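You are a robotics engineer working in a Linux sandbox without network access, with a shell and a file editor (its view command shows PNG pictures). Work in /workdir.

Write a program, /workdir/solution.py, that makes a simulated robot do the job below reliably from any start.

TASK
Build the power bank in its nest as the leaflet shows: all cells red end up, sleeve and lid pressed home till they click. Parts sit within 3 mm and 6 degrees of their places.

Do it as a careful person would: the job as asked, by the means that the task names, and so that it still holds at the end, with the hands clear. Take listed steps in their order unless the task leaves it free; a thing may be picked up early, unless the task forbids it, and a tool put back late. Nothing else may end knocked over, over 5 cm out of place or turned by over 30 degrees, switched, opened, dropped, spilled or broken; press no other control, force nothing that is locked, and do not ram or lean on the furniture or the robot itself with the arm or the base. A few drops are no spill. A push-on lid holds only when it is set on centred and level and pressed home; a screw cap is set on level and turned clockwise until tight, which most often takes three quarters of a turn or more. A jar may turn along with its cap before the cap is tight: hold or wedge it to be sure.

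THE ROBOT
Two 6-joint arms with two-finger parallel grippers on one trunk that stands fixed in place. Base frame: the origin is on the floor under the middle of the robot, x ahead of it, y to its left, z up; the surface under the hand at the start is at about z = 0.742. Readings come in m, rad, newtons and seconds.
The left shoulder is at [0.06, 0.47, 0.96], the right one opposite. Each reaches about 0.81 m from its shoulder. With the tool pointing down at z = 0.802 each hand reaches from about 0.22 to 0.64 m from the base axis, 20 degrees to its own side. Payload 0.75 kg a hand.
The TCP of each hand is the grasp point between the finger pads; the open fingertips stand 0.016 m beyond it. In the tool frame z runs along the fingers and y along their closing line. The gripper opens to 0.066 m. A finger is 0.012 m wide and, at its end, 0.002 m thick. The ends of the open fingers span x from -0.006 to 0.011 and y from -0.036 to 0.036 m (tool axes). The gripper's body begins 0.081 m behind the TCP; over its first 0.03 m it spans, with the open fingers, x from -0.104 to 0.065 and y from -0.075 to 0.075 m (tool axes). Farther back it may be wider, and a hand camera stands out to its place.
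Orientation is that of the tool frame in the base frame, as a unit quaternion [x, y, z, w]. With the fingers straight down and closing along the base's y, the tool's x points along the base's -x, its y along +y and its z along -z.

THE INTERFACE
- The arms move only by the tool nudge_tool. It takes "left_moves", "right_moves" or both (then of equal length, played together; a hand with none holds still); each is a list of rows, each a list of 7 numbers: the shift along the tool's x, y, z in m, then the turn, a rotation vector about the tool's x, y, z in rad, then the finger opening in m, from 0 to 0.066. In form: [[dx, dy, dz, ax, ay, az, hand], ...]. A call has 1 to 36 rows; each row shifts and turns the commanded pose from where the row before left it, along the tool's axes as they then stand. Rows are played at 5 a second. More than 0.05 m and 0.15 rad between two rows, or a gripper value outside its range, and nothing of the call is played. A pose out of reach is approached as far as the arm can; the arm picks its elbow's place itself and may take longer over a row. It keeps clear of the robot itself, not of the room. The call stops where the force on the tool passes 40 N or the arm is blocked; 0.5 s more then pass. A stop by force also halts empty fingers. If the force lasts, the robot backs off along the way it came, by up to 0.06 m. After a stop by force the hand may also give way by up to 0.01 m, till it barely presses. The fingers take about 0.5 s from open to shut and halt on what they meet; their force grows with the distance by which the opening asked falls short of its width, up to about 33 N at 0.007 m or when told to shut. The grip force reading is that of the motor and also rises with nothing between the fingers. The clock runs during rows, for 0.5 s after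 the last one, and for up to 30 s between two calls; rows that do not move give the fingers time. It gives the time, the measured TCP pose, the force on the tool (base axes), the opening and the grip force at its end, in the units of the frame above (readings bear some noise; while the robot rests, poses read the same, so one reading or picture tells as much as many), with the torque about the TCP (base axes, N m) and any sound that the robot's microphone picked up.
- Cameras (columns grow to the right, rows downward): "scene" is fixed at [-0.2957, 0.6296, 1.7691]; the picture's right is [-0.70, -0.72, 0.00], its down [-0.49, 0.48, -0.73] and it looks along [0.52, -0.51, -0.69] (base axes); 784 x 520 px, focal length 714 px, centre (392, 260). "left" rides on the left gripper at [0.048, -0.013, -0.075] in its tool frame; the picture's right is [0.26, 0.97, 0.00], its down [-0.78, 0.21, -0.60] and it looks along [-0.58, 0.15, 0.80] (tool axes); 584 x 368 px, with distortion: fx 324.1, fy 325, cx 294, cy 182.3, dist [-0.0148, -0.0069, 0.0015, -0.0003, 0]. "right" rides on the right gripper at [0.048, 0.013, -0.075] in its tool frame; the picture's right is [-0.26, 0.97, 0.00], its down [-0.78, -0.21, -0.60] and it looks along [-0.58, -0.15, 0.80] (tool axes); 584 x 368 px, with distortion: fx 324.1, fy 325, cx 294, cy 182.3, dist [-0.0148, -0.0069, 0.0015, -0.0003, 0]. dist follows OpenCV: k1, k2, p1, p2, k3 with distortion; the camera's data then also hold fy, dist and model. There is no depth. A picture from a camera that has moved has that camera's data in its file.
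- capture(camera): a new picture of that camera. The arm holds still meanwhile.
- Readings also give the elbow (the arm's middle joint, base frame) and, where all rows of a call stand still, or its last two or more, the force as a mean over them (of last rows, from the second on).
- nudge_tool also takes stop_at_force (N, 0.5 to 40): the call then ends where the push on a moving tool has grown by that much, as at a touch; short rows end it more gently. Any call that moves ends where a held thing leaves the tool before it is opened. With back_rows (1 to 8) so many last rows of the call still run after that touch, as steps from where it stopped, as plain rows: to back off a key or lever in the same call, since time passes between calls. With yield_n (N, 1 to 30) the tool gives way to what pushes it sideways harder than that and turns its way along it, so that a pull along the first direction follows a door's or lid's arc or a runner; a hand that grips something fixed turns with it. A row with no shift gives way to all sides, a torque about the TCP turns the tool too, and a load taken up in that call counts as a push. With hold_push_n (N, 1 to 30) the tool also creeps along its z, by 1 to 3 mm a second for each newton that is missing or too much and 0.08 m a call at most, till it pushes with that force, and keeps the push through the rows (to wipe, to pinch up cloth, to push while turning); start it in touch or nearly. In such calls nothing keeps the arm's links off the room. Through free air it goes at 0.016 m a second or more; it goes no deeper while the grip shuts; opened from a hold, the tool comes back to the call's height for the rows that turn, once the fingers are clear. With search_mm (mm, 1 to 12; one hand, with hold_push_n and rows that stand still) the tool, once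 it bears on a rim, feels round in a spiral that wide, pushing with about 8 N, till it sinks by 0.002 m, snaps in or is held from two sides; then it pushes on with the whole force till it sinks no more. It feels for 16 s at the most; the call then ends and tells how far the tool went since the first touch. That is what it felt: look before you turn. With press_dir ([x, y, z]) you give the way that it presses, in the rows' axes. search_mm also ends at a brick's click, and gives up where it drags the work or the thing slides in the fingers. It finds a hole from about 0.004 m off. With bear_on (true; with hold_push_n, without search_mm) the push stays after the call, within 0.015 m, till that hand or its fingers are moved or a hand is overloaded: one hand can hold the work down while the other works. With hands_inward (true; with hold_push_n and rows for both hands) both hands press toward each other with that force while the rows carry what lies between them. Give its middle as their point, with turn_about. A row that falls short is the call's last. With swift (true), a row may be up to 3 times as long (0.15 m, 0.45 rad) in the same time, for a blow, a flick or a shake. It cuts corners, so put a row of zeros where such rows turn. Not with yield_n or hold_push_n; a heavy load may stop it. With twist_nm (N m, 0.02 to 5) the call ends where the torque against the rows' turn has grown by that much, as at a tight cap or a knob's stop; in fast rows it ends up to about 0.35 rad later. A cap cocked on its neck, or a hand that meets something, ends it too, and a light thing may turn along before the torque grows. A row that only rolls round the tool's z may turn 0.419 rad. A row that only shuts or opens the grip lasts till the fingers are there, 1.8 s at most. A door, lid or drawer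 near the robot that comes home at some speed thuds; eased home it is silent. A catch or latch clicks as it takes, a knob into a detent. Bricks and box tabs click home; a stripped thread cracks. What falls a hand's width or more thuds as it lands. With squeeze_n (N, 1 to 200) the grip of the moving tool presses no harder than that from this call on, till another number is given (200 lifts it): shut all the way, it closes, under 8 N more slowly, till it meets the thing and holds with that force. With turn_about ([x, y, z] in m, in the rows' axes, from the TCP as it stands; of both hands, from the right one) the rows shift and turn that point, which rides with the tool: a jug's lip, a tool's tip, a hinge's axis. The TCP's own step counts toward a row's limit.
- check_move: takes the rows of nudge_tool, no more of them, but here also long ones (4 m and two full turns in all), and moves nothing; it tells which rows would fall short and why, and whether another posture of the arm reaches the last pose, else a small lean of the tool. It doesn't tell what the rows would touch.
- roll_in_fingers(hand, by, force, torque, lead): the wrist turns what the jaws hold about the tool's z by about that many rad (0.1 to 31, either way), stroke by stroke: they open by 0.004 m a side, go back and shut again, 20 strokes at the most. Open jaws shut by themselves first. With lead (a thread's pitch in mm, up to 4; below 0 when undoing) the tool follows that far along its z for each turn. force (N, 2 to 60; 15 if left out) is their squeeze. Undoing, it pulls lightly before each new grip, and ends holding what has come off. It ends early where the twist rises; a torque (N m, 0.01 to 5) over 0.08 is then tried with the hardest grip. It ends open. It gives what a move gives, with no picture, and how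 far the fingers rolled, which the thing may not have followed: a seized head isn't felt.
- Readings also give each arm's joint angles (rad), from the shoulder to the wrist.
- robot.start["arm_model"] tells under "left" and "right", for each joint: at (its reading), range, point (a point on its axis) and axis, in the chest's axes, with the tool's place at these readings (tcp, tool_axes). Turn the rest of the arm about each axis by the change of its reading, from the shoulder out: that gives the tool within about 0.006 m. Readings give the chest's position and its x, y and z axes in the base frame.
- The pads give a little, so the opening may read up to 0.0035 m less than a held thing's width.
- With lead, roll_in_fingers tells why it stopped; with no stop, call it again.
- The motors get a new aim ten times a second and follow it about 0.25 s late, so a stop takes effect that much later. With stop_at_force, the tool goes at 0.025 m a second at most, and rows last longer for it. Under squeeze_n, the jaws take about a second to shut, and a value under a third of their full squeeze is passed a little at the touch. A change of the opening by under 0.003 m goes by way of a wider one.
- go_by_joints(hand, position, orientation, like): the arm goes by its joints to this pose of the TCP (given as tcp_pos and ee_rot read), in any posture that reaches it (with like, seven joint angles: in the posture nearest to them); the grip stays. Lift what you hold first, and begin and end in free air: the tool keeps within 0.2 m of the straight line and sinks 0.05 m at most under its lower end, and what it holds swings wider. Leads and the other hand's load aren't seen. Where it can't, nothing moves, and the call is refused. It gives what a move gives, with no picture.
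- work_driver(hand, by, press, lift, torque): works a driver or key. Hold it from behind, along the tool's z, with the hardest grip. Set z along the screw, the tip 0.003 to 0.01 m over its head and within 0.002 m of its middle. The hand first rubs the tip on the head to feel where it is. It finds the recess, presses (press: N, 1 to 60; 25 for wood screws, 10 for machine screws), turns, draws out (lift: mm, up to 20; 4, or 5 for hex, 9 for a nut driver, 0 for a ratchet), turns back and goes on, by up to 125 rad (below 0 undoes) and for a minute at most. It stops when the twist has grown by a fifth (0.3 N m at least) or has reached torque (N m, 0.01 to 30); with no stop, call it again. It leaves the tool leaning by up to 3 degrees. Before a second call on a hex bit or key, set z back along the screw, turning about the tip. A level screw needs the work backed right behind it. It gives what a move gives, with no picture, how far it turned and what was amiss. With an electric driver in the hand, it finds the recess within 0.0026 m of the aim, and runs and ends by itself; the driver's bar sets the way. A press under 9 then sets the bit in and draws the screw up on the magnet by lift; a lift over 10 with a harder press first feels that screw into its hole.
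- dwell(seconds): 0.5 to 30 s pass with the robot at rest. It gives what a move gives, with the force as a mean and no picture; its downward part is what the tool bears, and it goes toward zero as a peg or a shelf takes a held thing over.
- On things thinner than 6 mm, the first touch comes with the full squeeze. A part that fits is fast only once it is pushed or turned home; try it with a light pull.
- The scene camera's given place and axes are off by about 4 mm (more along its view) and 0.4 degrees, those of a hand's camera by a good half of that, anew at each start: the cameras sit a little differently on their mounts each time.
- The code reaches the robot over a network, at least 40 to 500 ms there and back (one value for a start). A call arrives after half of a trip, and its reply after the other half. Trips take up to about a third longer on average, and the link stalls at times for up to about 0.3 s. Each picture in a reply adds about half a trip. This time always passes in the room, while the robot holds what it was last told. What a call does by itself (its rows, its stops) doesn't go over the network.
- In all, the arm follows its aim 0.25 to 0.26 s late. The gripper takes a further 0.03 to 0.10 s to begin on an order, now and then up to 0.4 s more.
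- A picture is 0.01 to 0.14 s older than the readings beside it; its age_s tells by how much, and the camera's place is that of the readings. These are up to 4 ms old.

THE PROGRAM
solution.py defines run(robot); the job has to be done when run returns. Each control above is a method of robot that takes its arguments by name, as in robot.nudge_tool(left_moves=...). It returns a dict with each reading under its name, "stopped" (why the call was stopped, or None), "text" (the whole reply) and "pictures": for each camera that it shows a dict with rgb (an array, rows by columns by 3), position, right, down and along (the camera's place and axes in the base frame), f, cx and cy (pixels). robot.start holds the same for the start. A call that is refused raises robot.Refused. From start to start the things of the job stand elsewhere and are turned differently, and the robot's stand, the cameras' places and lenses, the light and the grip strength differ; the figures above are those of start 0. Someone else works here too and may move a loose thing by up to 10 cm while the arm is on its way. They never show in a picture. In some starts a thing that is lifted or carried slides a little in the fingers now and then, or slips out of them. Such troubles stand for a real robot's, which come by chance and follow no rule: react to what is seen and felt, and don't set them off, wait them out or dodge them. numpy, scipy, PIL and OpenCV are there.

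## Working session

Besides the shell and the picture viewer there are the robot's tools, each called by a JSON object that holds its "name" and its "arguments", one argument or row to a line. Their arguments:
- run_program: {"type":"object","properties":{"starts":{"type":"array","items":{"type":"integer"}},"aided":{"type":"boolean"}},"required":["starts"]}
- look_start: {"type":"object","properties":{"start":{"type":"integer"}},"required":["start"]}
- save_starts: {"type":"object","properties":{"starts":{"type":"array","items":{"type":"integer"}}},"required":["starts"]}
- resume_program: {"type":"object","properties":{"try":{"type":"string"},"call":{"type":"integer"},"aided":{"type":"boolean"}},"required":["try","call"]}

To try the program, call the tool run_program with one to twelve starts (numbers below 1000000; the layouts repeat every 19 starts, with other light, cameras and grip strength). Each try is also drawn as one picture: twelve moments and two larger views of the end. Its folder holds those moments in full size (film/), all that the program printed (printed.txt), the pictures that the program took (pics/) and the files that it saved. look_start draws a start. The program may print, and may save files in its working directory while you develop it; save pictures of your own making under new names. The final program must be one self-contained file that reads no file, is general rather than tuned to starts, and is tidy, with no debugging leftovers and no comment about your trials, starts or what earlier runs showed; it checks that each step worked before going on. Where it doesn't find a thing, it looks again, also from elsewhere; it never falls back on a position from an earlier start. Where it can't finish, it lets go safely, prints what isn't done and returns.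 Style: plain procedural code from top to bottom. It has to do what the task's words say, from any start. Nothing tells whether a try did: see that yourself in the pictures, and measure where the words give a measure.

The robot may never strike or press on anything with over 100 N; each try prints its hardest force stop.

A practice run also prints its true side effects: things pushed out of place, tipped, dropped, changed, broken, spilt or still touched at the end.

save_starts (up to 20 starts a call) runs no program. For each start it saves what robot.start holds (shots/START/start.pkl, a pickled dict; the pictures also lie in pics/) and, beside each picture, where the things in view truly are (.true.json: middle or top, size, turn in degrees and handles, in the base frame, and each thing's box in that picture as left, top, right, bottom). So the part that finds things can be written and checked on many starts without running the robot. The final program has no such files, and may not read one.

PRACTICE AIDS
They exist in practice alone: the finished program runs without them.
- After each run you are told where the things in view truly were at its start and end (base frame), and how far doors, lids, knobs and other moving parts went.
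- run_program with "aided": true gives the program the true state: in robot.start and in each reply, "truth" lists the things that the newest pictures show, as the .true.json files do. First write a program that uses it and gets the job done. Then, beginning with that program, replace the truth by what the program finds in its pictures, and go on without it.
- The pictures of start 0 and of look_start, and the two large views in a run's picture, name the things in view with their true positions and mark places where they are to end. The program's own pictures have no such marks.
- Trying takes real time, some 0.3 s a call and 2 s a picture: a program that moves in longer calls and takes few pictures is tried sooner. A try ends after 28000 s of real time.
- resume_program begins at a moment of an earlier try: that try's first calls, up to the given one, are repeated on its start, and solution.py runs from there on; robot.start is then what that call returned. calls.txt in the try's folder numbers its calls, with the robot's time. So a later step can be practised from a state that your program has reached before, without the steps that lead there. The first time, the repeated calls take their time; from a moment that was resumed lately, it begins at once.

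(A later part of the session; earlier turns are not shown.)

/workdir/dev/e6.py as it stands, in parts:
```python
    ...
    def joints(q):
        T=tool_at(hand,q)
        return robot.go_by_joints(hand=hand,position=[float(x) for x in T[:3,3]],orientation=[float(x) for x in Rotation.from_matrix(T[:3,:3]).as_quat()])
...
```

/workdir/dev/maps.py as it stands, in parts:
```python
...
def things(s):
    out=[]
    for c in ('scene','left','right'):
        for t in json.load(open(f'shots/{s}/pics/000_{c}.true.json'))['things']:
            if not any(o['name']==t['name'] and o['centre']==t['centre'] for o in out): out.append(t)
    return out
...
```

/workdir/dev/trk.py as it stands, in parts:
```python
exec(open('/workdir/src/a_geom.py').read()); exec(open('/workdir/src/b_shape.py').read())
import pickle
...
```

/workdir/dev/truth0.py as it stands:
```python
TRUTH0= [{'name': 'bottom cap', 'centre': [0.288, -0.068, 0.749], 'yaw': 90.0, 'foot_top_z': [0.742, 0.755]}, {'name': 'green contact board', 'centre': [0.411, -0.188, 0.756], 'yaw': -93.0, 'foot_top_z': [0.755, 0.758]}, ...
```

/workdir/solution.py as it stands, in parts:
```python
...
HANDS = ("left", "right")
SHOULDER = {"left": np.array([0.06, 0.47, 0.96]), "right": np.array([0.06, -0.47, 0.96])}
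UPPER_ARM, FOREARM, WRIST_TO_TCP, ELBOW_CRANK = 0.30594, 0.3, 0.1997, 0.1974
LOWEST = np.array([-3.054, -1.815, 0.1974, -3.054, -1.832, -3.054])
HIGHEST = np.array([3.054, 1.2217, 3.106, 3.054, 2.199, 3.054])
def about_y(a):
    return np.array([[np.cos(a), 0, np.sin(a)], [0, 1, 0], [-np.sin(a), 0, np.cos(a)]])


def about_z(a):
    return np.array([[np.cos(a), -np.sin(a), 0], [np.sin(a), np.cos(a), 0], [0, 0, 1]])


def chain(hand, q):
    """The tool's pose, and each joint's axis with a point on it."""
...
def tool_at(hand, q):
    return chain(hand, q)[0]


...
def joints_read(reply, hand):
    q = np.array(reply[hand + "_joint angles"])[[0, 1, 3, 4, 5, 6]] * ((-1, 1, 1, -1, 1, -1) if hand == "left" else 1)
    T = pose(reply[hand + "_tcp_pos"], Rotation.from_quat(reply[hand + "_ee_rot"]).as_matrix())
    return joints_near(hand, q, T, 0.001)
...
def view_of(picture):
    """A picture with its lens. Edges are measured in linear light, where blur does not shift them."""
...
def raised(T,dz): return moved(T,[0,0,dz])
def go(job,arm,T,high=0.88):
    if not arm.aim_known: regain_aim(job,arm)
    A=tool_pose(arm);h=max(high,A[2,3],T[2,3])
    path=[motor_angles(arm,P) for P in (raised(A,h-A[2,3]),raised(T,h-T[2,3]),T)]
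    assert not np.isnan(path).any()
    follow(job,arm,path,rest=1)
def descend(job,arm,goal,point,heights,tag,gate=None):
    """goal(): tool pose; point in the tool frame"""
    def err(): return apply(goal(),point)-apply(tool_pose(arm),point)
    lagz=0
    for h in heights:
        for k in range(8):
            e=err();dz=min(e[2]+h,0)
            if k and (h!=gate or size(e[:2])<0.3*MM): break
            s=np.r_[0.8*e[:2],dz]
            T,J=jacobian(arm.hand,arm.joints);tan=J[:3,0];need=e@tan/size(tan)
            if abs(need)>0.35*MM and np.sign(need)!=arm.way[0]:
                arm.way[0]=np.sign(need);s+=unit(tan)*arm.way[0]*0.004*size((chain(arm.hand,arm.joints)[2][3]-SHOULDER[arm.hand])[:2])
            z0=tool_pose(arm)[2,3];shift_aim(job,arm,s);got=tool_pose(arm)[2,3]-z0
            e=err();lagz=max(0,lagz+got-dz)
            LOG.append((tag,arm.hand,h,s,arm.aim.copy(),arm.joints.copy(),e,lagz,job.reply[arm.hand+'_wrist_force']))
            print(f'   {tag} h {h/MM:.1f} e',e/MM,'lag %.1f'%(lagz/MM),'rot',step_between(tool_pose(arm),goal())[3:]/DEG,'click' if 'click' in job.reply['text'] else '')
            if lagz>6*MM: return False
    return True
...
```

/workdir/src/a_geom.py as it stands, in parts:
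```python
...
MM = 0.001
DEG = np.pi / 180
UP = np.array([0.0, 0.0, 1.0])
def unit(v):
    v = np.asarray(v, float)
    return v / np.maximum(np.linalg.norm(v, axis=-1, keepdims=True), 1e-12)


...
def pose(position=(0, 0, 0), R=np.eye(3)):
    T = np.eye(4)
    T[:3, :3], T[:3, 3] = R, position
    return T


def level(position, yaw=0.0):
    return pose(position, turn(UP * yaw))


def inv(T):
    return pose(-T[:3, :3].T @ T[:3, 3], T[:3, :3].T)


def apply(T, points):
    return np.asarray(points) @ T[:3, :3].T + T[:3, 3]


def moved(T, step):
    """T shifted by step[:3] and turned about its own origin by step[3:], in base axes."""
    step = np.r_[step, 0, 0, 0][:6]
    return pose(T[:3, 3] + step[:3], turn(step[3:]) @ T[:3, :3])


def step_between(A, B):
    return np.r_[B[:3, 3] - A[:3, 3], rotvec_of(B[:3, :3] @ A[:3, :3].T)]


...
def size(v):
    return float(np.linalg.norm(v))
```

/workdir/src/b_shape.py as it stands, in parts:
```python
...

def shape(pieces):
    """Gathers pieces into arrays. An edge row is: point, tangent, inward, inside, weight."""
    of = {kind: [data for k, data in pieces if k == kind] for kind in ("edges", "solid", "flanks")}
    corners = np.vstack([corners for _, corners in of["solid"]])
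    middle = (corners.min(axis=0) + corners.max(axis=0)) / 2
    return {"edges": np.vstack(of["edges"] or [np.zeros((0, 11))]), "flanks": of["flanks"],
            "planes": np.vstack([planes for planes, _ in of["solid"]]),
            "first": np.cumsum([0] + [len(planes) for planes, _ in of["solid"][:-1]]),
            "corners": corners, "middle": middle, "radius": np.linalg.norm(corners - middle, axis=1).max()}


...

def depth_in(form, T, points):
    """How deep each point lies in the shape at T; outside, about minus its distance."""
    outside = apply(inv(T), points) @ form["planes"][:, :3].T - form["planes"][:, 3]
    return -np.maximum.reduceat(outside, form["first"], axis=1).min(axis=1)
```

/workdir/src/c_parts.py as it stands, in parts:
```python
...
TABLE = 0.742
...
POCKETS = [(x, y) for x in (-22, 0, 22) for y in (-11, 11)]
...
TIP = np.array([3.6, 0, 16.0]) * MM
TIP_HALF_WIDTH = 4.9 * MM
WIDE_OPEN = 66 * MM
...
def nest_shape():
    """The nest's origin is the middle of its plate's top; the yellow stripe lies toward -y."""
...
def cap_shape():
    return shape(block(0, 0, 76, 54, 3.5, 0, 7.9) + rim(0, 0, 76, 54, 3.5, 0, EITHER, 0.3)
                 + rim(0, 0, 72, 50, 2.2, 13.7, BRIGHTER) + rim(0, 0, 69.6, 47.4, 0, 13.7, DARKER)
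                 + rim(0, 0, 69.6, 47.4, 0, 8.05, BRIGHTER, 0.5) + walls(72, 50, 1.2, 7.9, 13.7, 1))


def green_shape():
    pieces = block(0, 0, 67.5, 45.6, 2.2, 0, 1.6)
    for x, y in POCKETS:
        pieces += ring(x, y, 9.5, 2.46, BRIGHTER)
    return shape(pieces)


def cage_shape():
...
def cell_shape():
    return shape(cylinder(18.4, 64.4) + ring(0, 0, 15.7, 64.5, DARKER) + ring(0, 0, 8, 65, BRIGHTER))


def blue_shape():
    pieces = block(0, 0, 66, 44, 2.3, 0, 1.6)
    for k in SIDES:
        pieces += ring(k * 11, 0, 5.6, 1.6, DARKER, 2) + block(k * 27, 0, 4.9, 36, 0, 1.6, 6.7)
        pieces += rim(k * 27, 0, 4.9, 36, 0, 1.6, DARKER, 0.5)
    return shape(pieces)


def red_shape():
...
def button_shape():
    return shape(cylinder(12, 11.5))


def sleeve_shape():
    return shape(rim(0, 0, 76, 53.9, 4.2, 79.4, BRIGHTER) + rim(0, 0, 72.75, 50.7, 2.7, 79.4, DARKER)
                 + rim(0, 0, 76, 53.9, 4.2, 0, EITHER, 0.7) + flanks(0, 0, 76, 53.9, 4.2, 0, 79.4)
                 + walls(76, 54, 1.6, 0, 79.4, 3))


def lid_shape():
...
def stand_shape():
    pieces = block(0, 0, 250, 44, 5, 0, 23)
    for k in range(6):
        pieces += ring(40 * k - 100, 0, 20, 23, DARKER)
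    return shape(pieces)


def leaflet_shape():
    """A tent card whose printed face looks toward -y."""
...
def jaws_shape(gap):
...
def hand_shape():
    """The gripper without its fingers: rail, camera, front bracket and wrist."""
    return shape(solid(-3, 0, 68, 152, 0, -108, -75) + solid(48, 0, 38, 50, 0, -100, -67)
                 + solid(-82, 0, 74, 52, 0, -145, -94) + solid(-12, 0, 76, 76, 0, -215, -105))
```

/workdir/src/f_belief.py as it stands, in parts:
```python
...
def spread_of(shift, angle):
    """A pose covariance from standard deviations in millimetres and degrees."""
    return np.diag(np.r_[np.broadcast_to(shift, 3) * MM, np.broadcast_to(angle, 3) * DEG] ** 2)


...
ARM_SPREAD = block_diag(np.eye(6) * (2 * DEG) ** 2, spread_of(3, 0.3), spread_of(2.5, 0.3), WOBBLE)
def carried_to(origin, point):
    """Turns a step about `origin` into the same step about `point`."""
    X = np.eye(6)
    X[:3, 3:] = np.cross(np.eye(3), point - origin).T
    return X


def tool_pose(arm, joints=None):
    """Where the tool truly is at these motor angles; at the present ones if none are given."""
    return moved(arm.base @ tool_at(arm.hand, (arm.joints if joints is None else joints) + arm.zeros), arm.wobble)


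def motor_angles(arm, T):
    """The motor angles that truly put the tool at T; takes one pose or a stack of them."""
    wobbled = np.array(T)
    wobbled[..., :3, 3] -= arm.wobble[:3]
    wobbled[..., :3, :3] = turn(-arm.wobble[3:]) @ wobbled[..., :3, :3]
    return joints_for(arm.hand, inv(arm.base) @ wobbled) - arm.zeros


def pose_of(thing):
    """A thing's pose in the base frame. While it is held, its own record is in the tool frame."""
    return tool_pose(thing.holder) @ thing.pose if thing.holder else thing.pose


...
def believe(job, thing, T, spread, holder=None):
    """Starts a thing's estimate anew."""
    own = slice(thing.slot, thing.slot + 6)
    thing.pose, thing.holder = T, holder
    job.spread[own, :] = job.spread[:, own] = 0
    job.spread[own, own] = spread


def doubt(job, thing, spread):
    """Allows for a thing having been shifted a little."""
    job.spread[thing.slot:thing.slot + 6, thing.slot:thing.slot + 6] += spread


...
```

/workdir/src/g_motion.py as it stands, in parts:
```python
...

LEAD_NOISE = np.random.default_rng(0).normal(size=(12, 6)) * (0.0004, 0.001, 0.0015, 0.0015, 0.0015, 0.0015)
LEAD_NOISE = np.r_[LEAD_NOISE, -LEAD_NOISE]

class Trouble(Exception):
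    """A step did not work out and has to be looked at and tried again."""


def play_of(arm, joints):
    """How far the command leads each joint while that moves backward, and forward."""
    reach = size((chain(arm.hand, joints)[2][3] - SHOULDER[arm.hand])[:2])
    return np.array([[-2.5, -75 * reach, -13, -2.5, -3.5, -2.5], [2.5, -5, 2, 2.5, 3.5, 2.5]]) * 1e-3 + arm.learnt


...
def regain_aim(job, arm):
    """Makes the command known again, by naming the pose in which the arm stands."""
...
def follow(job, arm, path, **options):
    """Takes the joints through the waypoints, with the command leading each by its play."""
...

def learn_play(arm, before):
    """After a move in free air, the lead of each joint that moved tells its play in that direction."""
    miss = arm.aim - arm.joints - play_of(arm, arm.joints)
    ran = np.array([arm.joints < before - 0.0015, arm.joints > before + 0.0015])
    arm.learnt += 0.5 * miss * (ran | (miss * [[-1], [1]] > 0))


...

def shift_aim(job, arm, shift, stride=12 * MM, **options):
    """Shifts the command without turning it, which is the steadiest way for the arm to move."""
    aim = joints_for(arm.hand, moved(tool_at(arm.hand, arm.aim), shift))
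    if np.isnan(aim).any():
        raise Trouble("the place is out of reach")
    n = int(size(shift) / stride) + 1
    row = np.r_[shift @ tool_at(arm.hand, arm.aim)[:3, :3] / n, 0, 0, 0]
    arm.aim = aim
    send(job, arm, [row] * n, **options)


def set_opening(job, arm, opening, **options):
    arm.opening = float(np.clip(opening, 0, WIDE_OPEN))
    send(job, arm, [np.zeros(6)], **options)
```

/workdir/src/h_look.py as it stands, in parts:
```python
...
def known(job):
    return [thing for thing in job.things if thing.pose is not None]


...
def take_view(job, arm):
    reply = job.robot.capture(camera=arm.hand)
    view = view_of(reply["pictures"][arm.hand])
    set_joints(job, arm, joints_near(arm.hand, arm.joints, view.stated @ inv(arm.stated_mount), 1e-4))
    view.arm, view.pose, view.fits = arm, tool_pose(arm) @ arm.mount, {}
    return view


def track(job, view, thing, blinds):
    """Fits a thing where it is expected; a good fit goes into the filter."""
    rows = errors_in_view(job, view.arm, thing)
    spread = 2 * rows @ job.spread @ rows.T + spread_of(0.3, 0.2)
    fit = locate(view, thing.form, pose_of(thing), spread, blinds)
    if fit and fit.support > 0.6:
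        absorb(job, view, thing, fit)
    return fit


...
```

```bash
cd /workdir; python - <<'E'
s=open('src/g_motion.py').read()
a=s.index('LEAD_NOISE =');b=s.index('class Trouble');s=s[:a]+s[b:]
s=s.replace(" * 1e-3 + arm.learnt"," * 1e-3")
a=s.index('def learn_play');b=s.index('def shift_aim');s=s[:a]+s[b:]
s=s.replace('''def set_opening''','''def steer(job, arm, miss, sink):
    """One small step down and against a level miss. It takes up the waist's play at once,
    and it adds nothing where the command already strains against an obstacle."""
    axes = about_z(arm.joints[0])
    outward, across, _ = 0.65 * np.clip(np.r_[miss[:2], 0] @ axes, -4 * MM, 4 * MM)
    lead, (backward, forward) = arm.aim - arm.joints, play_of(arm, arm.joints)
    reach = wrist_reach(arm, arm.joints)
    if abs(across) > 0.25 * MM:
        across += np.sign(across) * max(0.7 * forward[0] - np.sign(across) * lead[0], 0) * reach
    across = np.clip(across, min((-0.008 - lead[0]) * reach, 0), max((0.008 - lead[0]) * reach, 0))
    outward = np.clip(outward, -4 * MM * (lead[2] < forward[2] + 0.012), 4 * MM * (lead[2] > backward[2] - 0.01))
    shift_aim(job, arm, axes @ (outward, across, -sink))


def held_up(arm):
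    """How far the tool stands above its command; this grows when it bears on something."""
    return tool_at(arm.hand, arm.joints)[2, 3] - tool_at(arm.hand, arm.aim)[2, 3]


def set_opening''')
s=s.replace('''def play_of(arm, joints):
    """How far the command leads each joint while that moves backward, and forward."""
    reach = size((chain(arm.hand, joints)[2][3] - SHOULDER[arm.hand])[:2])
    return np.array([[-2.5, -75 * reach, -13, -2.5, -3.5, -2.5], [2.5, -5, 2, 2.5, 3.5, 2.5]]) * 1e-3
''','''def wrist_reach(arm, joints):
    return size((chain(arm.hand, joints)[2][3] - SHOULDER[arm.hand])[:2])


def play_of(arm, joints):
    """How far the command leads each joint while that moves backward, and forward."""
    raising = -75 * wrist_reach(arm, joints)
    return np.array([[-2.5, raising, -13, -2.5, -4, -2.5], [2.5, -6, 2, 2.5, 3, 2.5]]) * 1e-3
''')
open('src/g_motion.py','w').write(s)

s=open('src/a_geom.py').read()
s=s.replace('''def step_between''','''def raised(T, height):
    """Takes one pose or a stack of them."""
    T = np.array(T)
    T[..., 2, 3] += height
    return T


def step_between''')
open('src/a_geom.py','w').write(s)

s=open('src/b_shape.py').read()
s=s.replace('''def shape(pieces):''','''def cloud_on(form):
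    """Points that cover the faces of a shape's solids."""
    pitch, points = max(4 * MM, form["radius"] / 30), [form["corners"]]
    for corners in form["solids"]:
        for a, b, c in corners[ConvexHull(corners).simplices]:
            n = int(max(size(b - a), size(c - a), size(c - b)) / pitch) + 1
            i, j = np.triu_indices(n + 1)
            points.append(a + np.outer(i / n, b - a) + np.outer(1 - j / n, c - a))
    points = np.vstack(points)
    return points[np.unique(np.floor(points / pitch), axis=0, return_index=True)[1]]


def shape(pieces):''')
s=s.replace('''    corners = np.vstack([corners for _, corners in of["solid"]])
''','''    solids = [corners for _, corners in of["solid"]]
    corners = np.vstack(solids)
''')
s=s.replace('''            "corners": corners, "middle": middle, "radius"''','''            "solids": solids, "corners": corners, "low": corners.min(axis=0), "high": corners.max(axis=0),
            "middle": middle, "radius"''')
a=s.index('def depth_in')
s=s[:a]+'''def distance_to(form, T, points, most=30 * MM):
    """About how near the points come to the shape at T; negative if one lies inside."""
    local = apply(inv(T), points)
    near = local[((local > form["low"] - most) & (local < form["high"] + most)).all(axis=1)]
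    outside = near @ form["planes"][:, :3].T - form["planes"][:, 3]
    return np.maximum.reduceat(outside, form["first"], axis=1).min(initial=most)
'''
open('src/b_shape.py','w').write(s)

s=open('src/c_parts.py').read()
s+='''

HAND = hand_shape()


def kind(form, width=0, tips=(), folds=1, fair=0.6):
    """`width` is gripped with the fingertips at one of the heights `tips`. The thing looks the same
    after 1 / `folds` of a turn, and a fit to it counts when it has a support of `fair`."""
    return Record(form=form, cloud=cloud_on(form), width=width * MM, tips=np.array(tips) * MM, folds=folds, fair=fair)


ROUND = 24
KINDS = {
    "nest": kind(nest_shape()),
    "leaflet": kind(leaflet_shape()),
    "stand": kind(stand_shape()),
    "cap": kind(cap_shape(), 54, (2.5, 4.5), 2, fair=0.42),
    "green": kind(green_shape(), 45.6, (-1.5,), 2),
    "cage": kind(cage_shape(), 46, (18,), 2),
    "cell": kind(cell_shape(), 18.4, (52, 44, 34), ROUND, fair=0.5),
    "blue": kind(blue_shape(), 44, (-3,), 2),
    "red": kind(red_shape(), 44, (-2.5,)),
    "button": kind(button_shape(), 12, (4,), ROUND, fair=0.5),
    "sleeve": kind(sleeve_shape(), 54, (55, 35), 2),
    "lid": kind(lid_shape(), 54, (5.5,), fair=0.5),
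}
'''
open('src/c_parts.py','w').write(s)

s=open('src/f_belief.py').read()
s=s.replace('''def doubt(''','''def believe_on(job, thing, base, offset, spread):
    """Starts a thing's estimate at an offset from another thing, whose errors it then shares."""
    believe(job, thing, base.pose @ offset, spread)
    own, other = slice(thing.slot, thing.slot + 6), slice(base.slot, base.slot + 6)
    X = carried_to(base.pose[:3, 3], thing.pose[:3, 3])
    job.spread[own, :] += X @ job.spread[other, :]
    job.spread[:, own] += job.spread[:, other] @ X.T


def doubt(''')
open('src/f_belief.py','w').write(s)

s=open('src/h_look.py').read()
s=s.replace("if fit and fit.support > 0.6:","if fit and fit.support > thing.fair:")
open('src/h_look.py','w').write(s)
E
cat > src/i_room.py <<'E'
# ----------------------------------------------------------------------------
# Room: how near the hand comes to things, and paths that keep clear of them.
# ----------------------------------------------------------------------------

CRUISE = TABLE + 120 * MM


def cloud_of(things):
    return np.vstack([np.zeros((0, 3))] + [apply(thing.pose, thing.cloud) for thing in things if not thing.holder])


def load_of(job, arm):
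    return next((thing for thing in job.things if thing.holder is arm), None)


def bodies_at(job, arm, tool, opening):
    """The shapes that move with the tool, each with its pose."""
    load = load_of(job, arm)
    gap = load.width if load else opening
    return [(HAND, tool), (jaws_shape(round(gap / MM)), tool)] + ([(load.form, tool @ load.pose)] if load else [])


def lowest_of(bodies):
    return min(apply(T, form["corners"])[:, 2].min() for form, T in bodies)


def room_at(job, arm, joints, cloud):
    bodies = bodies_at(job, arm, tool_pose(arm, joints), arm.opening)
    return min(lowest_of(bodies) - TABLE, *(distance_to(form, T, cloud) for form, T in bodies))


def room_along(job, arm, start, end, cloud):
    steps = int(np.abs(end - start) @ (30, 30, 25, 10, 10, 6)) + 2
    return min(room_at(job, arm, joints, cloud) for joints in np.linspace(start, end, steps)[1:])


def ways_out(job, arm, joints):
    """Postures near these joints with the hand at cruising height or above, more and more drawn in."""
    postures = []
    for drawn_in, extra in ((0, 0), (0.3, 0.02), (0, 0.07), (0.7, 0.06), (1.2, 0.1)):
        q = np.clip(joints + drawn_in * np.array([0, -0.6, 1, 0, -0.3, 0]), LOWEST + 0.1, HIGHEST - 0.1)
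        while q[1] > -1 and lowest_of(bodies_at(job, arm, tool_pose(arm, q), arm.opening)) < CRUISE + extra:
            q[1] -= 0.03
        postures.append(q)
    return postures


def path_to(job, arm, end):
    """Waypoints to the motor angles `end`: the first path with ample room, or else the roomiest."""
    start, cloud = arm.joints, cloud_of(known(job))
    enough = min(20 * MM, 0.8 * room_at(job, arm, start, cloud), 0.8 * room_at(job, arm, end, cloud))
    if np.abs(end - start).max() < 0.25 and room_along(job, arm, start, end, cloud) >= enough:
        return [end]
    outs = [(q, room_along(job, arm, start, q, cloud)) for q in ways_out(job, arm, start)]
    ins = [(q, room_along(job, arm, q, end, cloud)) for q in ways_out(job, arm, end)]
    best, most = None, -np.inf
    for i, k in sorted(itertools.product(range(len(outs)), repeat=2), key=sum):
        room = min(outs[i][1], ins[k][1])
        if room > most:
            room = min(room, room_along(job, arm, outs[i][0], ins[k][0], cloud) - 5 * MM)
        if room > most:
            best, most = [outs[i][0], ins[k][0], end], room
        if most >= enough:
            break
    if most < min(0, enough):
        raise Trouble("there is no free path")
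    return best


def park_joints(arm):
    side = 1 if arm.hand == "left" else -1
    return np.array([-0.1 * side, -0.55, 2.25, 0, 1.3, 0])


def move_to(job, arm, joints):
    if np.isnan(joints).any():
        raise Trouble("the place is out of reach")
    if not arm.aim_known:
        regain_aim(job, arm)
    follow(job, arm, path_to(job, arm, joints), rest=1)


def park(job, arm):
    if size(arm.joints - park_joints(arm)) > 0.2:
        move_to(job, arm, park_joints(arm))


def travel(job, arm, tool):
    """Takes the tool to a pose in free air, with the other arm out of the way."""
    for other in job.arms.values():
        if other is not arm:
            park(job, other)
    move_to(job, arm, motor_angles(arm, tool))


def rise(job, arm, height):
    """Straight up, as far as the arm's reach allows."""
    tool = tool_pose(arm)
    path = motor_angles(arm, np.array([raised(tool, h) for h in np.linspace(0, height, 5)[1:]]))
    follow(job, arm, [joints for joints in path if joints[2] > ELBOW_CRANK + 0.1], stride=12 * MM, rest=1)
E
cat > src/j_plan.py <<'E'
# ----------------------------------------------------------------------------
# Planning: which hand, which grip, and whether the thing has to be set down on
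# the way so that it can be gripped anew or by the other hand.
# ----------------------------------------------------------------------------

HOVER = 45 * MM
RELAY_COST = 9


def site(base, offset, entry=0.0, lift=0.0, cost=0.0):
    """A place for a thing: an offset from another thing, or a pose if `base` is None. The thing
    first meets something at `entry` above the place, and it is let go at `lift` above it."""
    return Record(base=base, offset=offset, entry=entry, lift=lift, cost=cost)


def pose_at(place):
    return place.base.pose @ place.offset if place.base else place.offset


def spins_of(thing):
    return np.array([level((0, 0, 0), k * 2 * np.pi / thing.folds) for k in range(thing.folds)])


def grips_of(thing):
    """Tool poses in the thing's frame with their costs. The jaws always close along its y."""
    grips, costs = [], []
    if thing.kind == "cell":
        for (rank, height), tilt, flip in itertools.product(enumerate(thing.tips), range(0, 131, 10), (0, np.pi)):
            R = about_y(np.pi - tilt * DEG) @ about_z(flip)
            grips.append(pose(UP * (height + 4 * MM) - R @ (TIP - 4 * MM * UP), R))
            costs.append(0.5 * rank)
    else:
        offsets = (0,) if thing.folds == ROUND else range(-24, 25, 8)
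        for (rank, height), tilt, flip, x in itertools.product(enumerate(thing.tips), range(-44, 45, 4),
                                                               (0, np.pi), offsets):
            R = about_y(np.pi - tilt * DEG) @ about_z(flip)
            grips.append(pose((x * MM, 0, height + TIP_HALF_WIDTH * abs(np.sin(tilt * DEG))) - R @ TIP, R))
            costs.append(1.5 * rank + (x / 13) ** 2)
    return np.array(grips), np.array(costs)


def posture_cost(arm, tools):
    """How awkward each tool pose is for the arm; infinite where it cannot be held above the table."""
    q = motor_angles(arm, tools)
    bend = np.maximum(q[..., 2] + arm.zeros[2] - ELBOW_CRANK, 0.01)
    tilt = np.arccos(np.clip(-tools[..., 2, 2], -1, 1))
    cost = (tilt / (45 * DEG)) ** 2 + (0.7 / bend) ** 2 + (0.35 / np.maximum(q[..., 4], 0.01)) ** 2
    lowest = (tools[..., 2, :3] @ HAND["corners"].T).min(axis=-1) + tools[..., 2, 3]
    fine = (q > LOWEST + 0.1).all(axis=-1) & (q < HIGHEST - 0.1).all(axis=-1) & (bend > 0.25) & (q[..., 4] > 0.2)
    return np.where(fine & (lowest > TABLE + 10 * MM), cost, np.inf)


def opening_for(thing, margin):
    return min(thing.width + 2 * margin, WIDE_OPEN)


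def crowding(thing, T, tool, margin, cloud):
    """The cost of the hand's nearness to things when it has `thing` at T between its open jaws."""
    jaws = jaws_shape(round(opening_for(thing, margin) / MM))
    if lowest_of([(jaws, tool)]) < TABLE + 0.5 * MM:
        return np.inf
    own = apply(T, thing.cloud)
    room = min(distance_to(HAND, tool, np.r_[cloud, own]) - 3 * MM, distance_to(jaws, tool, cloud))
    return (3 * MM / room) ** 1.5 if room > 0.8 * MM else np.inf


def plan(job, thing, goals, spots, obstacles):
    """The next leg of the cheapest way to one of the goals, or None if there is none.

    Costs are tabled by place, grip (with its hand) and spin. Nearness to other things is
    worked out only for the entries that the cheapest way would use."""
    grips, grip_costs = grips_of(thing)
    arms = [arm for arm in job.arms.values() for _ in grips]
    grips, grip_costs = np.r_[grips, grips], np.r_[grip_costs, grip_costs]
    if thing.holder:
        arms, grips, grip_costs = arms + [thing.holder], np.r_[grips, [inv(thing.pose)]], np.r_[grip_costs, 0]
    spins, cloud = spins_of(thing), cloud_of(other for other in obstacles if other is not thing)
    places = [site(None, pose_of(thing))] + goals + spots
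    poses = np.array([raised(pose_at(place), place.lift) for place in places])
    table = np.empty((len(places), len(grips), len(spins)))
    for arm in job.arms.values():
        own = np.array([other is arm for other in arms])
        for i, place in enumerate(places):
            tools = poses[i] @ spins @ grips[own, None]
            above = posture_cost(arm, raised(tools, place.entry - place.lift + HOVER))
            table[i, own] = (posture_cost(arm, tools) + 0.2 * above) * (2 if place.base else 1) + place.cost
    if thing.holder:
        table[0] = np.inf
        table[0, -1] = 0
    checked, best, first_spot = {(0, len(grips) - 1, 0)} if thing.holder else set(), table.min(axis=2), 1 + len(goals)
    while True:
        stops = [best[1:first_spot]]
        for _ in range(2 if spots else 0):
            onward = (best[first_spot:] + grip_costs + np.min(stops[-1], axis=0)).min(axis=1) + RELAY_COST
            stops.append(np.r_[best[1:first_spot], best[first_spot:] + onward[:, None]])
        way, total, i = [], None, 0
        for costs in stops[::-1]:
            by_grip = best[i] + grip_costs + costs.min(axis=0)
            g = by_grip.argmin()
            total = total or by_grip[g]
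            way += [(i, g, table[i, g].argmin())]
            i = 1 + costs[:, g].argmin()
            way += [(i, g, table[i, g].argmin())]
            if i < first_spot:
                break
        if not np.isfinite(total):
            return None
        if checked.issuperset(way):
            (_, g, before), (i, _, after) = way[:2]
            return Record(arm=arms[g], grip=spins[before] @ grips[g], place=places[i], spin=spins[after],
                          tool=poses[i] @ spins[after] @ grips[g], final=i < first_spot, cost=total)
        for i, g, s in set(way) - checked:
            checked.add((i, g, s))
            margin = 2 * MM if 0 < i < first_spot else 4 * MM
            table[i, g, s] += crowding(thing, poses[i], poses[i] @ spins[s] @ grips[g], margin, cloud)
            best[i, g] = table[i, g].min()
E
cat > src/k_handle.py <<'E'
# ----------------------------------------------------------------------------
# Handling: picking up, lowering into a place, letting go.
# ----------------------------------------------------------------------------

SQUEEZE = 25


def free_axes(thing, T, shift, tilt, yaw):
    """A covariance for a thing at T that leaves out any turn about a round thing's own axis."""
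    spread = spread_of(shift, (tilt, tilt, yaw))
    if thing.folds == ROUND:
        across = np.eye(3) - np.outer(T[:3, 2], T[:3, 2])
        spread[3:, 3:] = across @ spread[3:, 3:] @ across
    return spread


def confirmed(view, thing):
    fit = view.fits.get(thing.name)
    return bool(fit) and fit.support > thing.fair


def lower(job, arm, miss_of, until, entry=None, push=4 * MM):
    """Lowers the tool till it is `until` above its goal, steering by the miss that `miss_of` tells.

    Where it is held up near `entry` it keeps a light push and feels round for the way in.
    Gives the height that it has got to."""
    free, felt = held_up(arm), 0
    for _ in range(70):
        miss = miss_of()
        height, pressed = -miss[2], held_up(arm) - free
        TRACE(job, arm, miss, pressed)
        if height < until + 0.5 * MM:
            break
        if pressed > 0.75 * push:
            felt += 1
            if felt > (16 if entry and height > entry - 2 * MM else 3):
                break
        if felt > 2:
            miss = miss + about_z(2.4 * felt)[:, 0] * 0.45 * MM * np.sqrt(felt - 2)
        to_entry = height - (until if entry is None or height < entry - 2 * MM else entry)
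        sink = min(np.clip(0.5 * to_entry, 2.5 * MM, 8 * MM), push - pressed, height - until + 0.5 * MM)
        steer(job, arm, miss, max(sink, -MM))
    return -miss_of()[2]


def come_down_to(job, arm, tool):
    follow(job, arm, [motor_angles(arm, tool)], stride=15 * MM)


def pick_up(job, arm, thing, grip):
    def miss():
        return apply(thing.pose @ grip, TIP) - apply(tool_pose(arm), TIP)

    clear = max(apply(thing.pose, thing.form["corners"])[:, 2].max() - apply(thing.pose @ grip, TIP)[2], 0)
    arm.opening = WIDE_OPEN
    travel(job, arm, raised(thing.pose @ grip, clear + HOVER))
    doubt(job, thing, free_axes(thing, thing.pose, (3, 3, 0.5), 0.3, 3))
    if not confirmed(look(job, arm, [thing]), thing):
        raise Trouble(f"the {thing.kind} is not where it was")
    come_down_to(job, arm, raised(thing.pose @ grip, clear + 28 * MM))
    come_down_to(job, arm, raised(thing.pose @ grip, clear + 14 * MM))
    if not confirmed(look(job, arm, [thing]), thing):
        raise Trouble(f"the {thing.kind} is not where it was")
    arm.opening = opening_for(thing, 4 * MM)
    if lower(job, arm, miss, 0) > 2 * MM:
        raise Trouble(f"the fingers do not get round the {thing.kind}")
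    set_opening(job, arm, 0, squeeze_n=SQUEEZE)
    if abs(arm.gap - thing.width + MM) > 3 * MM:
        raise Trouble(f"the {thing.kind} is not in the fingers")
    take_hold(job, arm, thing)
    rise(job, arm, HOVER)
    check_load(job, arm, thing)


def take_hold(job, arm, thing):
    """The jaws centre the thing and square it to their closing line; the rest stays as it was seen."""
    held = inv(tool_pose(arm)) @ thing.pose
    if thing.folds == ROUND:
        held = moved(held, np.r_[0, 0, 0, np.cross(held[:3, 2], unit(held[:3, 2] * (1, 0, 1)))])
    else:
        held = moved(held, np.r_[0, 0, 0, np.cross(held[:3, 1], np.array([0, np.sign(held[1, 1]), 0]))])
    held[1, 3] = 0
    believe(job, thing, held, spread_of((0, 0.3, 0), (0.4, 0, 0.4)) + slide_in_jaws(thing, held, 1, 1.5), arm)


def slide_in_jaws(thing, held, shift, angle):
    """The covariance of a slide along the pads, and of a swing about the line between them."""
    X = carried_to(TIP, held[:3, 3])
    return X @ spread_of((shift, 0.05, shift), (0.05, angle, 0.05)) @ X.T


def check_load(job, arm, thing, others=()):
    """Sees how the thing now sits in the fingers."""
    doubt(job, thing, slide_in_jaws(thing, thing.pose, 0.5, 1))
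    view = look(job, arm, [thing, *others])
    if not confirmed(view, thing):
        doubt(job, thing, slide_in_jaws(thing, thing.pose, 4, 6))
        if not confirmed(look(job, arm, [thing]), thing):
            raise Trouble(f"the {thing.kind} does not show in the fingers")


def put_down(job, arm, thing, place, spin):
    def tool_goal():
        return pose_at(place) @ spin @ inv(thing.pose)

    def miss():
        return pose_at(place)[:3, 3] - pose_of(thing)[:3, 3]

    around = job.built if place.base else []
    travel(job, arm, raised(tool_goal(), place.entry + HOVER))
    check_load(job, arm, thing, around)
    come_down_to(job, arm, raised(tool_goal(), place.entry + 30 * MM))
    come_down_to(job, arm, raised(tool_goal(), place.entry + 17 * MM))
    check_load(job, arm, thing, around)
    lower(job, arm, miss, place.entry + 6 * MM)
    if place.base:
        look(job, arm, [thing, *around])
    return lower(job, arm, miss, place.lift or -MM, place.entry)


def let_go(job, arm, thing, place):
    set_opening(job, arm, opening_for(thing, 2 * MM))
    spread = free_axes(thing, pose_at(place), 1, 1, 1)
    if place.base:
        believe_on(job, thing, place.base, place.offset, spread)
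    else:
        believe(job, thing, raised(pose_of(thing), place.offset[2, 3] - pose_of(thing)[2, 3]), spread)
    rise(job, arm, HOVER)
    set_opening(job, arm, WIDE_OPEN)
E
cat > dev/h1.py <<'E'
import pickle,time
np.set_printoptions(precision=2,suppress=True,linewidth=200)
SC=np.repeat([MM,DEG],3)
NAMES={'bottom cap':'cap','green contact board':'green','cell cage':'cage','cell':'cell','blue contact board':'blue','red control board':'red','power button':'button','sleeve':'sleeve','port lid':'lid','cell stand':'stand','leaflet':'leaflet'}
LOG=[];VIEWS=[]
f1=lambda v,s=1e3:' '.join('%.1f'%(x*s) for x in v)
def TRACE(job,arm,miss,pressed):
    LOG.append((arm.hand,arm.aim.copy(),arm.joints.copy(),miss,pressed,job.reply[arm.hand+'_wrist_force']));print('      ',f1(miss),'p %.1f'%(pressed*1e3),'CLICK' if 'click' in job.reply['text'] else '')
_look=look
def look(job,arm,things):
    before={t.name:t.pose for t in things};v=_look(job,arm,things)
    VIEWS.append(Record(tag='',hand=arm.hand,rgb=v.rgb,stated=v.stated,pose=v.pose,focal=v.focal,centre=v.centre,dist=v.dist,faint=v.faint,joints=arm.joints,gap=arm.gap,tool=tool_pose(arm),poses={t.name:pose_of(t) for t in known(job)},held=[t.name for t in job.things if t.holder],fits={n:f and (f.support,f.shown) for n,f in v.fits.items()}))
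    print(f'  look{len(VIEWS)-1}:',' '.join(f'{n} {f.support:.2f}/{f.shown:.1f}/{size(job.by[n].pose[:3,3]-before[n][:3,3])*1e3:.1f}' for n,f in v.fits.items() if f))
    return v
def setup(robot,nest,truth):
    job=Record(robot=robot,arms={},things=[]);st=robot.start
    for i,h in enumerate(HANDS):
        q=joints_read(st,h);M=inv(tool_at(h,q))@view_of(st['pictures'][h]).stated
        job.arms[h]=Record(hand=h,slot=24*i,joints=q,zeros=np.zeros(6),mount=M,stated_mount=M,base=np.eye(4),wobble=np.zeros(6),aim=q,aim_known=False,opening=WIDE_OPEN,gap=WIDE_OPEN)
    items=[('nest',level(nest,-90*DEG),spread_of((2,2,.5),(.2,.2,2)))]
    for t in truth:
        if t['name'] in NAMES:
            n=NAMES[t['name']];items.append((n,level([*t['centre'][:2],t['foot_top_z'][0]],t['yaw']*DEG),spread_of((2,2,1),(.3,.3,2 if n not in('cell','button') else 0.01))))
    job.spread=block_diag(ARM_SPREAD,ARM_SPREAD,np.zeros((6*len(items),)*2));job.by={}
    for n,T,S in items:
        k=len([t for t in job.things if t.kind==n]);name=n+str(k) if n=='cell' else n
        th=Record(name=name,kind=n,pose=None,holder=None,slot=48+6*len(job.things),**vars(KINDS[n]));job.things.append(th);believe(job,th,T,S);job.by[name]=th
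    job.built=[job.by['nest']]
    for h,arm in job.arms.items():
        regain_aim(job,arm);v=take_view(job,arm)
        f=track(job,v,Record(name='jaws',form=jaws_shape(66),pose=np.eye(4),holder=arm,slot=None,fair=.6),[]);print(h,'jaws',round(f.support,2))
    return job
def save(job,name='log.pkl'):
    r=job.robot;job.robot=None;job.reply=None
    pickle.dump((job,LOG,VIEWS),open(name,'wb'));job.robot=r
E
cat > dev/e7.py <<'E'
def goals_for(job,th):
    B=job.by;at=lambda x,y,z:pose(np.array([x,y,z])*MM)
    if th.kind=='cell': return [site(B['cage'],at(x,y,.86),35*MM,l*MM,l/8) for x,y in POCKETS if (x,y) not in job.full for l in (10,14,18,22,26)]
    b,p,e,ls={'cap':('nest',(0,0,0),4.1,[0]),'green':('cap',(0,0,8.05),5.65,[8.5]),'cage':('cap',(0,0,9.65),4.05,[0]),'blue':('cage',(0,0,65.9),13.6,[0]),'red':('cage',(0,0,72.6),6.9,[0]),
      'button':('red',(0,-11.5,3.65),3.7,[0]),'sleeve':('cap',(0,0,7.9),85,[0]),'lid':('sleeve',(0,0,75.4),14,[0])}[th.kind]
    return [site(B[b],at(*p),e*MM,l*MM) for l in ls]
def spots_for(job,th):
    cl=cloud_of(t for t in known(job) if t is not th);out=[]
    for x in np.arange(.3,.42,.03):
        for y in np.arange(-.3,.31,.03):
            d=np.hypot(*(cl[:,:2]-(x,y)).T).min()
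            if d>(.04 if th.folds==ROUND else .06): out+=[site(None,level((x,y,TABLE),a)) for a in ([0] if th.folds==ROUND else np.arange(0,2*np.pi/th.folds,np.pi/4))]
    return out[::len(out)//60+1]
def bring(job,th):
    while 1:
        t0=time.time();leg=plan(job,th,goals_for(job,th),spots_for(job,th),known(job));arm=leg.arm
        print('==',th.name,arm.hand,'cost %.1f'%leg.cost,'tilt %.0f'%(np.arccos(-leg.tool[2,2])/DEG),'camup',leg.tool[2,0]>0,'tip',f1(apply(leg.grip,TIP)),'lift',leg.place.lift,'final',leg.final,'t %.1f'%(time.time()-t0))
        pick_up(job,arm,th,leg.grip);print('  held',f1(step_between(inv(leg.grip),th.pose)/SC,1),'gap',arm.gap)
        leg=plan(job,th,goals_for(job,th),spots_for(job,th),known(job))
        h=put_down(job,arm,th,leg.place,leg.spin);print('  at',f1(step_between(pose_at(leg.place)@leg.spin,pose_of(th))/SC,1),'lift',leg.place.lift)
        if th.kind in('sleeve','lid') and leg.final:
            for k in range(8):
                shift_aim(job,arm,-5*MM*UP);print('   push',f1(step_between(pose_at(leg.place)@leg.spin,pose_of(th))/SC,1),f1([held_up(arm)]),job.reply[arm.hand+'_wrist_force'],'CLICK' if 'click' in job.reply['text'] else '')
                if 'click' in job.reply['text']: print(job.reply['text']);break
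            look(job,arm,[th,*job.built]);shift_aim(job,arm,UP*held_up(arm))
        let_go(job,arm,th,leg.place)
        look(job,arm,[*job.built,th]);print('  placed',f1(step_between(pose_at(leg.place),th.pose)/SC,1))
        if leg.final:
            job.built.append(th)
            if th.kind=='cell': job.full.append(tuple(np.round(leg.place.offset[:2,3]/MM).astype(int)))
            return
def run(robot):
    job=setup(robot,(0.40,0,0.748),TRUTH0);B=job.by;job.full=[]
    try:
        for hand,sg in (('left',-1),('right',1)):
          for P,az,t in (((0.36,-0.06*sg,0.89),50,0),((0.39,-0.07*sg,0.87),90,10),((0.36,-0.25*sg,0.92),20,0)):
            travel(job,job.arms[hand],pose(P,about_z(az*sg*DEG)@about_y((180-t)*DEG)));look(job,job.arms[hand],[B[n] for n in ('nest','green','blue','red','cage','lid')])
        for n in ('cap','green','cage','cell0','cell1','cell2','cell3','cell4','cell5','blue','red','button','sleeve','lid'): bring(job,B[n])
        for arm in job.arms.values(): park(job,arm)
    finally: save(job)
E
cat > dev/mk.sh <<'E'
#!/bin/bash
cd /workdir; cat src/*.py "$@" > solution.py; python -m pyflakes solution.py 2>/dev/null; python -c "import ast;ast.parse(open('solution.py').read())"
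E
chmod +x dev/mk.sh; dev/mk.sh dev/h1.py dev/truth0.py dev/e7.py
cat > /tmp/a.py <<'E'
exec(open('/workdir/solution.py').read())
class Fake:
    start=pickle.load(open('/workdir/shots/0/start.pkl','rb'))
    def go_by_joints(s,**k): return s.start
    def capture(s,**k): return s.start
job=setup(Fake(),(0.40,0,0.748),TRUTH0);B=job.by;job.full=[]
print({k:len(v.cloud) for k,v in KINDS.items()}, tool_at('left',park_joints(job.arms['left'])))
for n in ('cap','green','cage','cell0','cell1','cell2','cell3','cell4','cell5','blue','red','button','sleeve','lid'):
    th=B[n];t0=time.time();leg=plan(job,th,goals_for(job,th),spots_for(job,th),known(job))
    if not leg: print(n,'none',time.time()-t0);g=goals_for(job,th)[0];th.pose=pose_at(g);continue
    arm=leg.arm
    print('==',th.name,arm.hand,'cost %.1f'%leg.cost,'tilt %.0f'%(np.arccos(-leg.tool[2,2])/DEG),'camup',leg.tool[2,0]>0,'tip',f1(apply(leg.grip,TIP)),'lift',leg.place.lift,'final',leg.final,'t %.1f'%(time.time()-t0))
    t0=time.time();p=path_to(job,arm,motor_angles(arm,raised(th.pose@leg.grip,.05)));print(len(p),round(time.time()-t0,2))
    th.pose=pose_at(leg.place)
    if th.kind=='cell': job.full.append(tuple(np.round(leg.place.offset[:2,3]/MM).astype(int)))
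E
python /tmp/a.py
```

```text
left jaws 0.98
right jaws 0.91
{'nest': 1696, 'leaflet': 4902, 'stand': 2014, 'cap': 780, 'green': 226, 'cage': 1492, 'cell': 378, 'blue': 262, 'red': 275, 'button': 44, 'sleeve': 1296, 'lid': 896} [[-0.99  0.1   0.14  0.28]
 [ 0.1   1.   -0.01  0.45]
 [-0.14  0.   -0.99  1.01]
 [ 0.    0.    0.    1.  ]]
== cap right cost 4.1 tilt 8 camup True tip 0.0 0.0 3.2 lift 0.0 final True t 0.7
3 0.34
== green right cost 5.4 tilt 12 camup True tip 0.0 0.0 -0.5 lift 0.0085 final True t 0.6
3 0.31
== cage left cost 2.6 tilt 12 camup True tip 0.0 0.0 19.0 lift 0.0 final True t 0.1
3 0.44
== cell0 left cost 3.6 tilt 10 camup False tip 0.5 -0.5 52.1 lift 0.01 final True t 0.4
3 0.38
== cell1 left cost 4.2 tilt 20 camup True tip 0.7 -1.2 52.2 lift 0.01 final True t 0.6
3 0.34
== cell2 left cost 4.6 tilt 10 camup True tip -0.2 -0.7 52.1 lift 0.01 final True t 0.9
3 0.34
== cell3 left cost 5.2 tilt 20 camup True tip 1.2 0.7 52.2 lift 0.01 final True t 1.2
3 0.32
== cell4 left cost 5.7 tilt 10 camup True tip 0.3 -0.6 52.1 lift 0.018000000000000002 final True t 1.6
3 0.31
== cell5 right cost 6.5 tilt 20 camup True tip 1.2 0.7 52.2 lift 0.018000000000000002 final True t 1.8
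3 0.34
== blue right cost 3.3 tilt 12 camup True tip 0.0 0.0 -2.0 lift 0.0 final True t 0.3
3 0.33
== red right cost 3.5 tilt 12 camup True tip 0.0 0.0 -1.5 lift 0.0 final True t 0.2
3 0.34
== button left cost 3.1 tilt 16 camup False tip -0.0 0.0 5.4 lift 0.0 final True t 1.0
3 0.31
== sleeve right cost 2.7 tilt 16 camup True tip 0.0 0.0 56.4 lift 0.0 final True t 0.3
3 0.33
== lid right cost 3.4 tilt 16 camup True tip 0.0 0.0 6.9 lift 0.0 final True t 0.2
3 0.33
```

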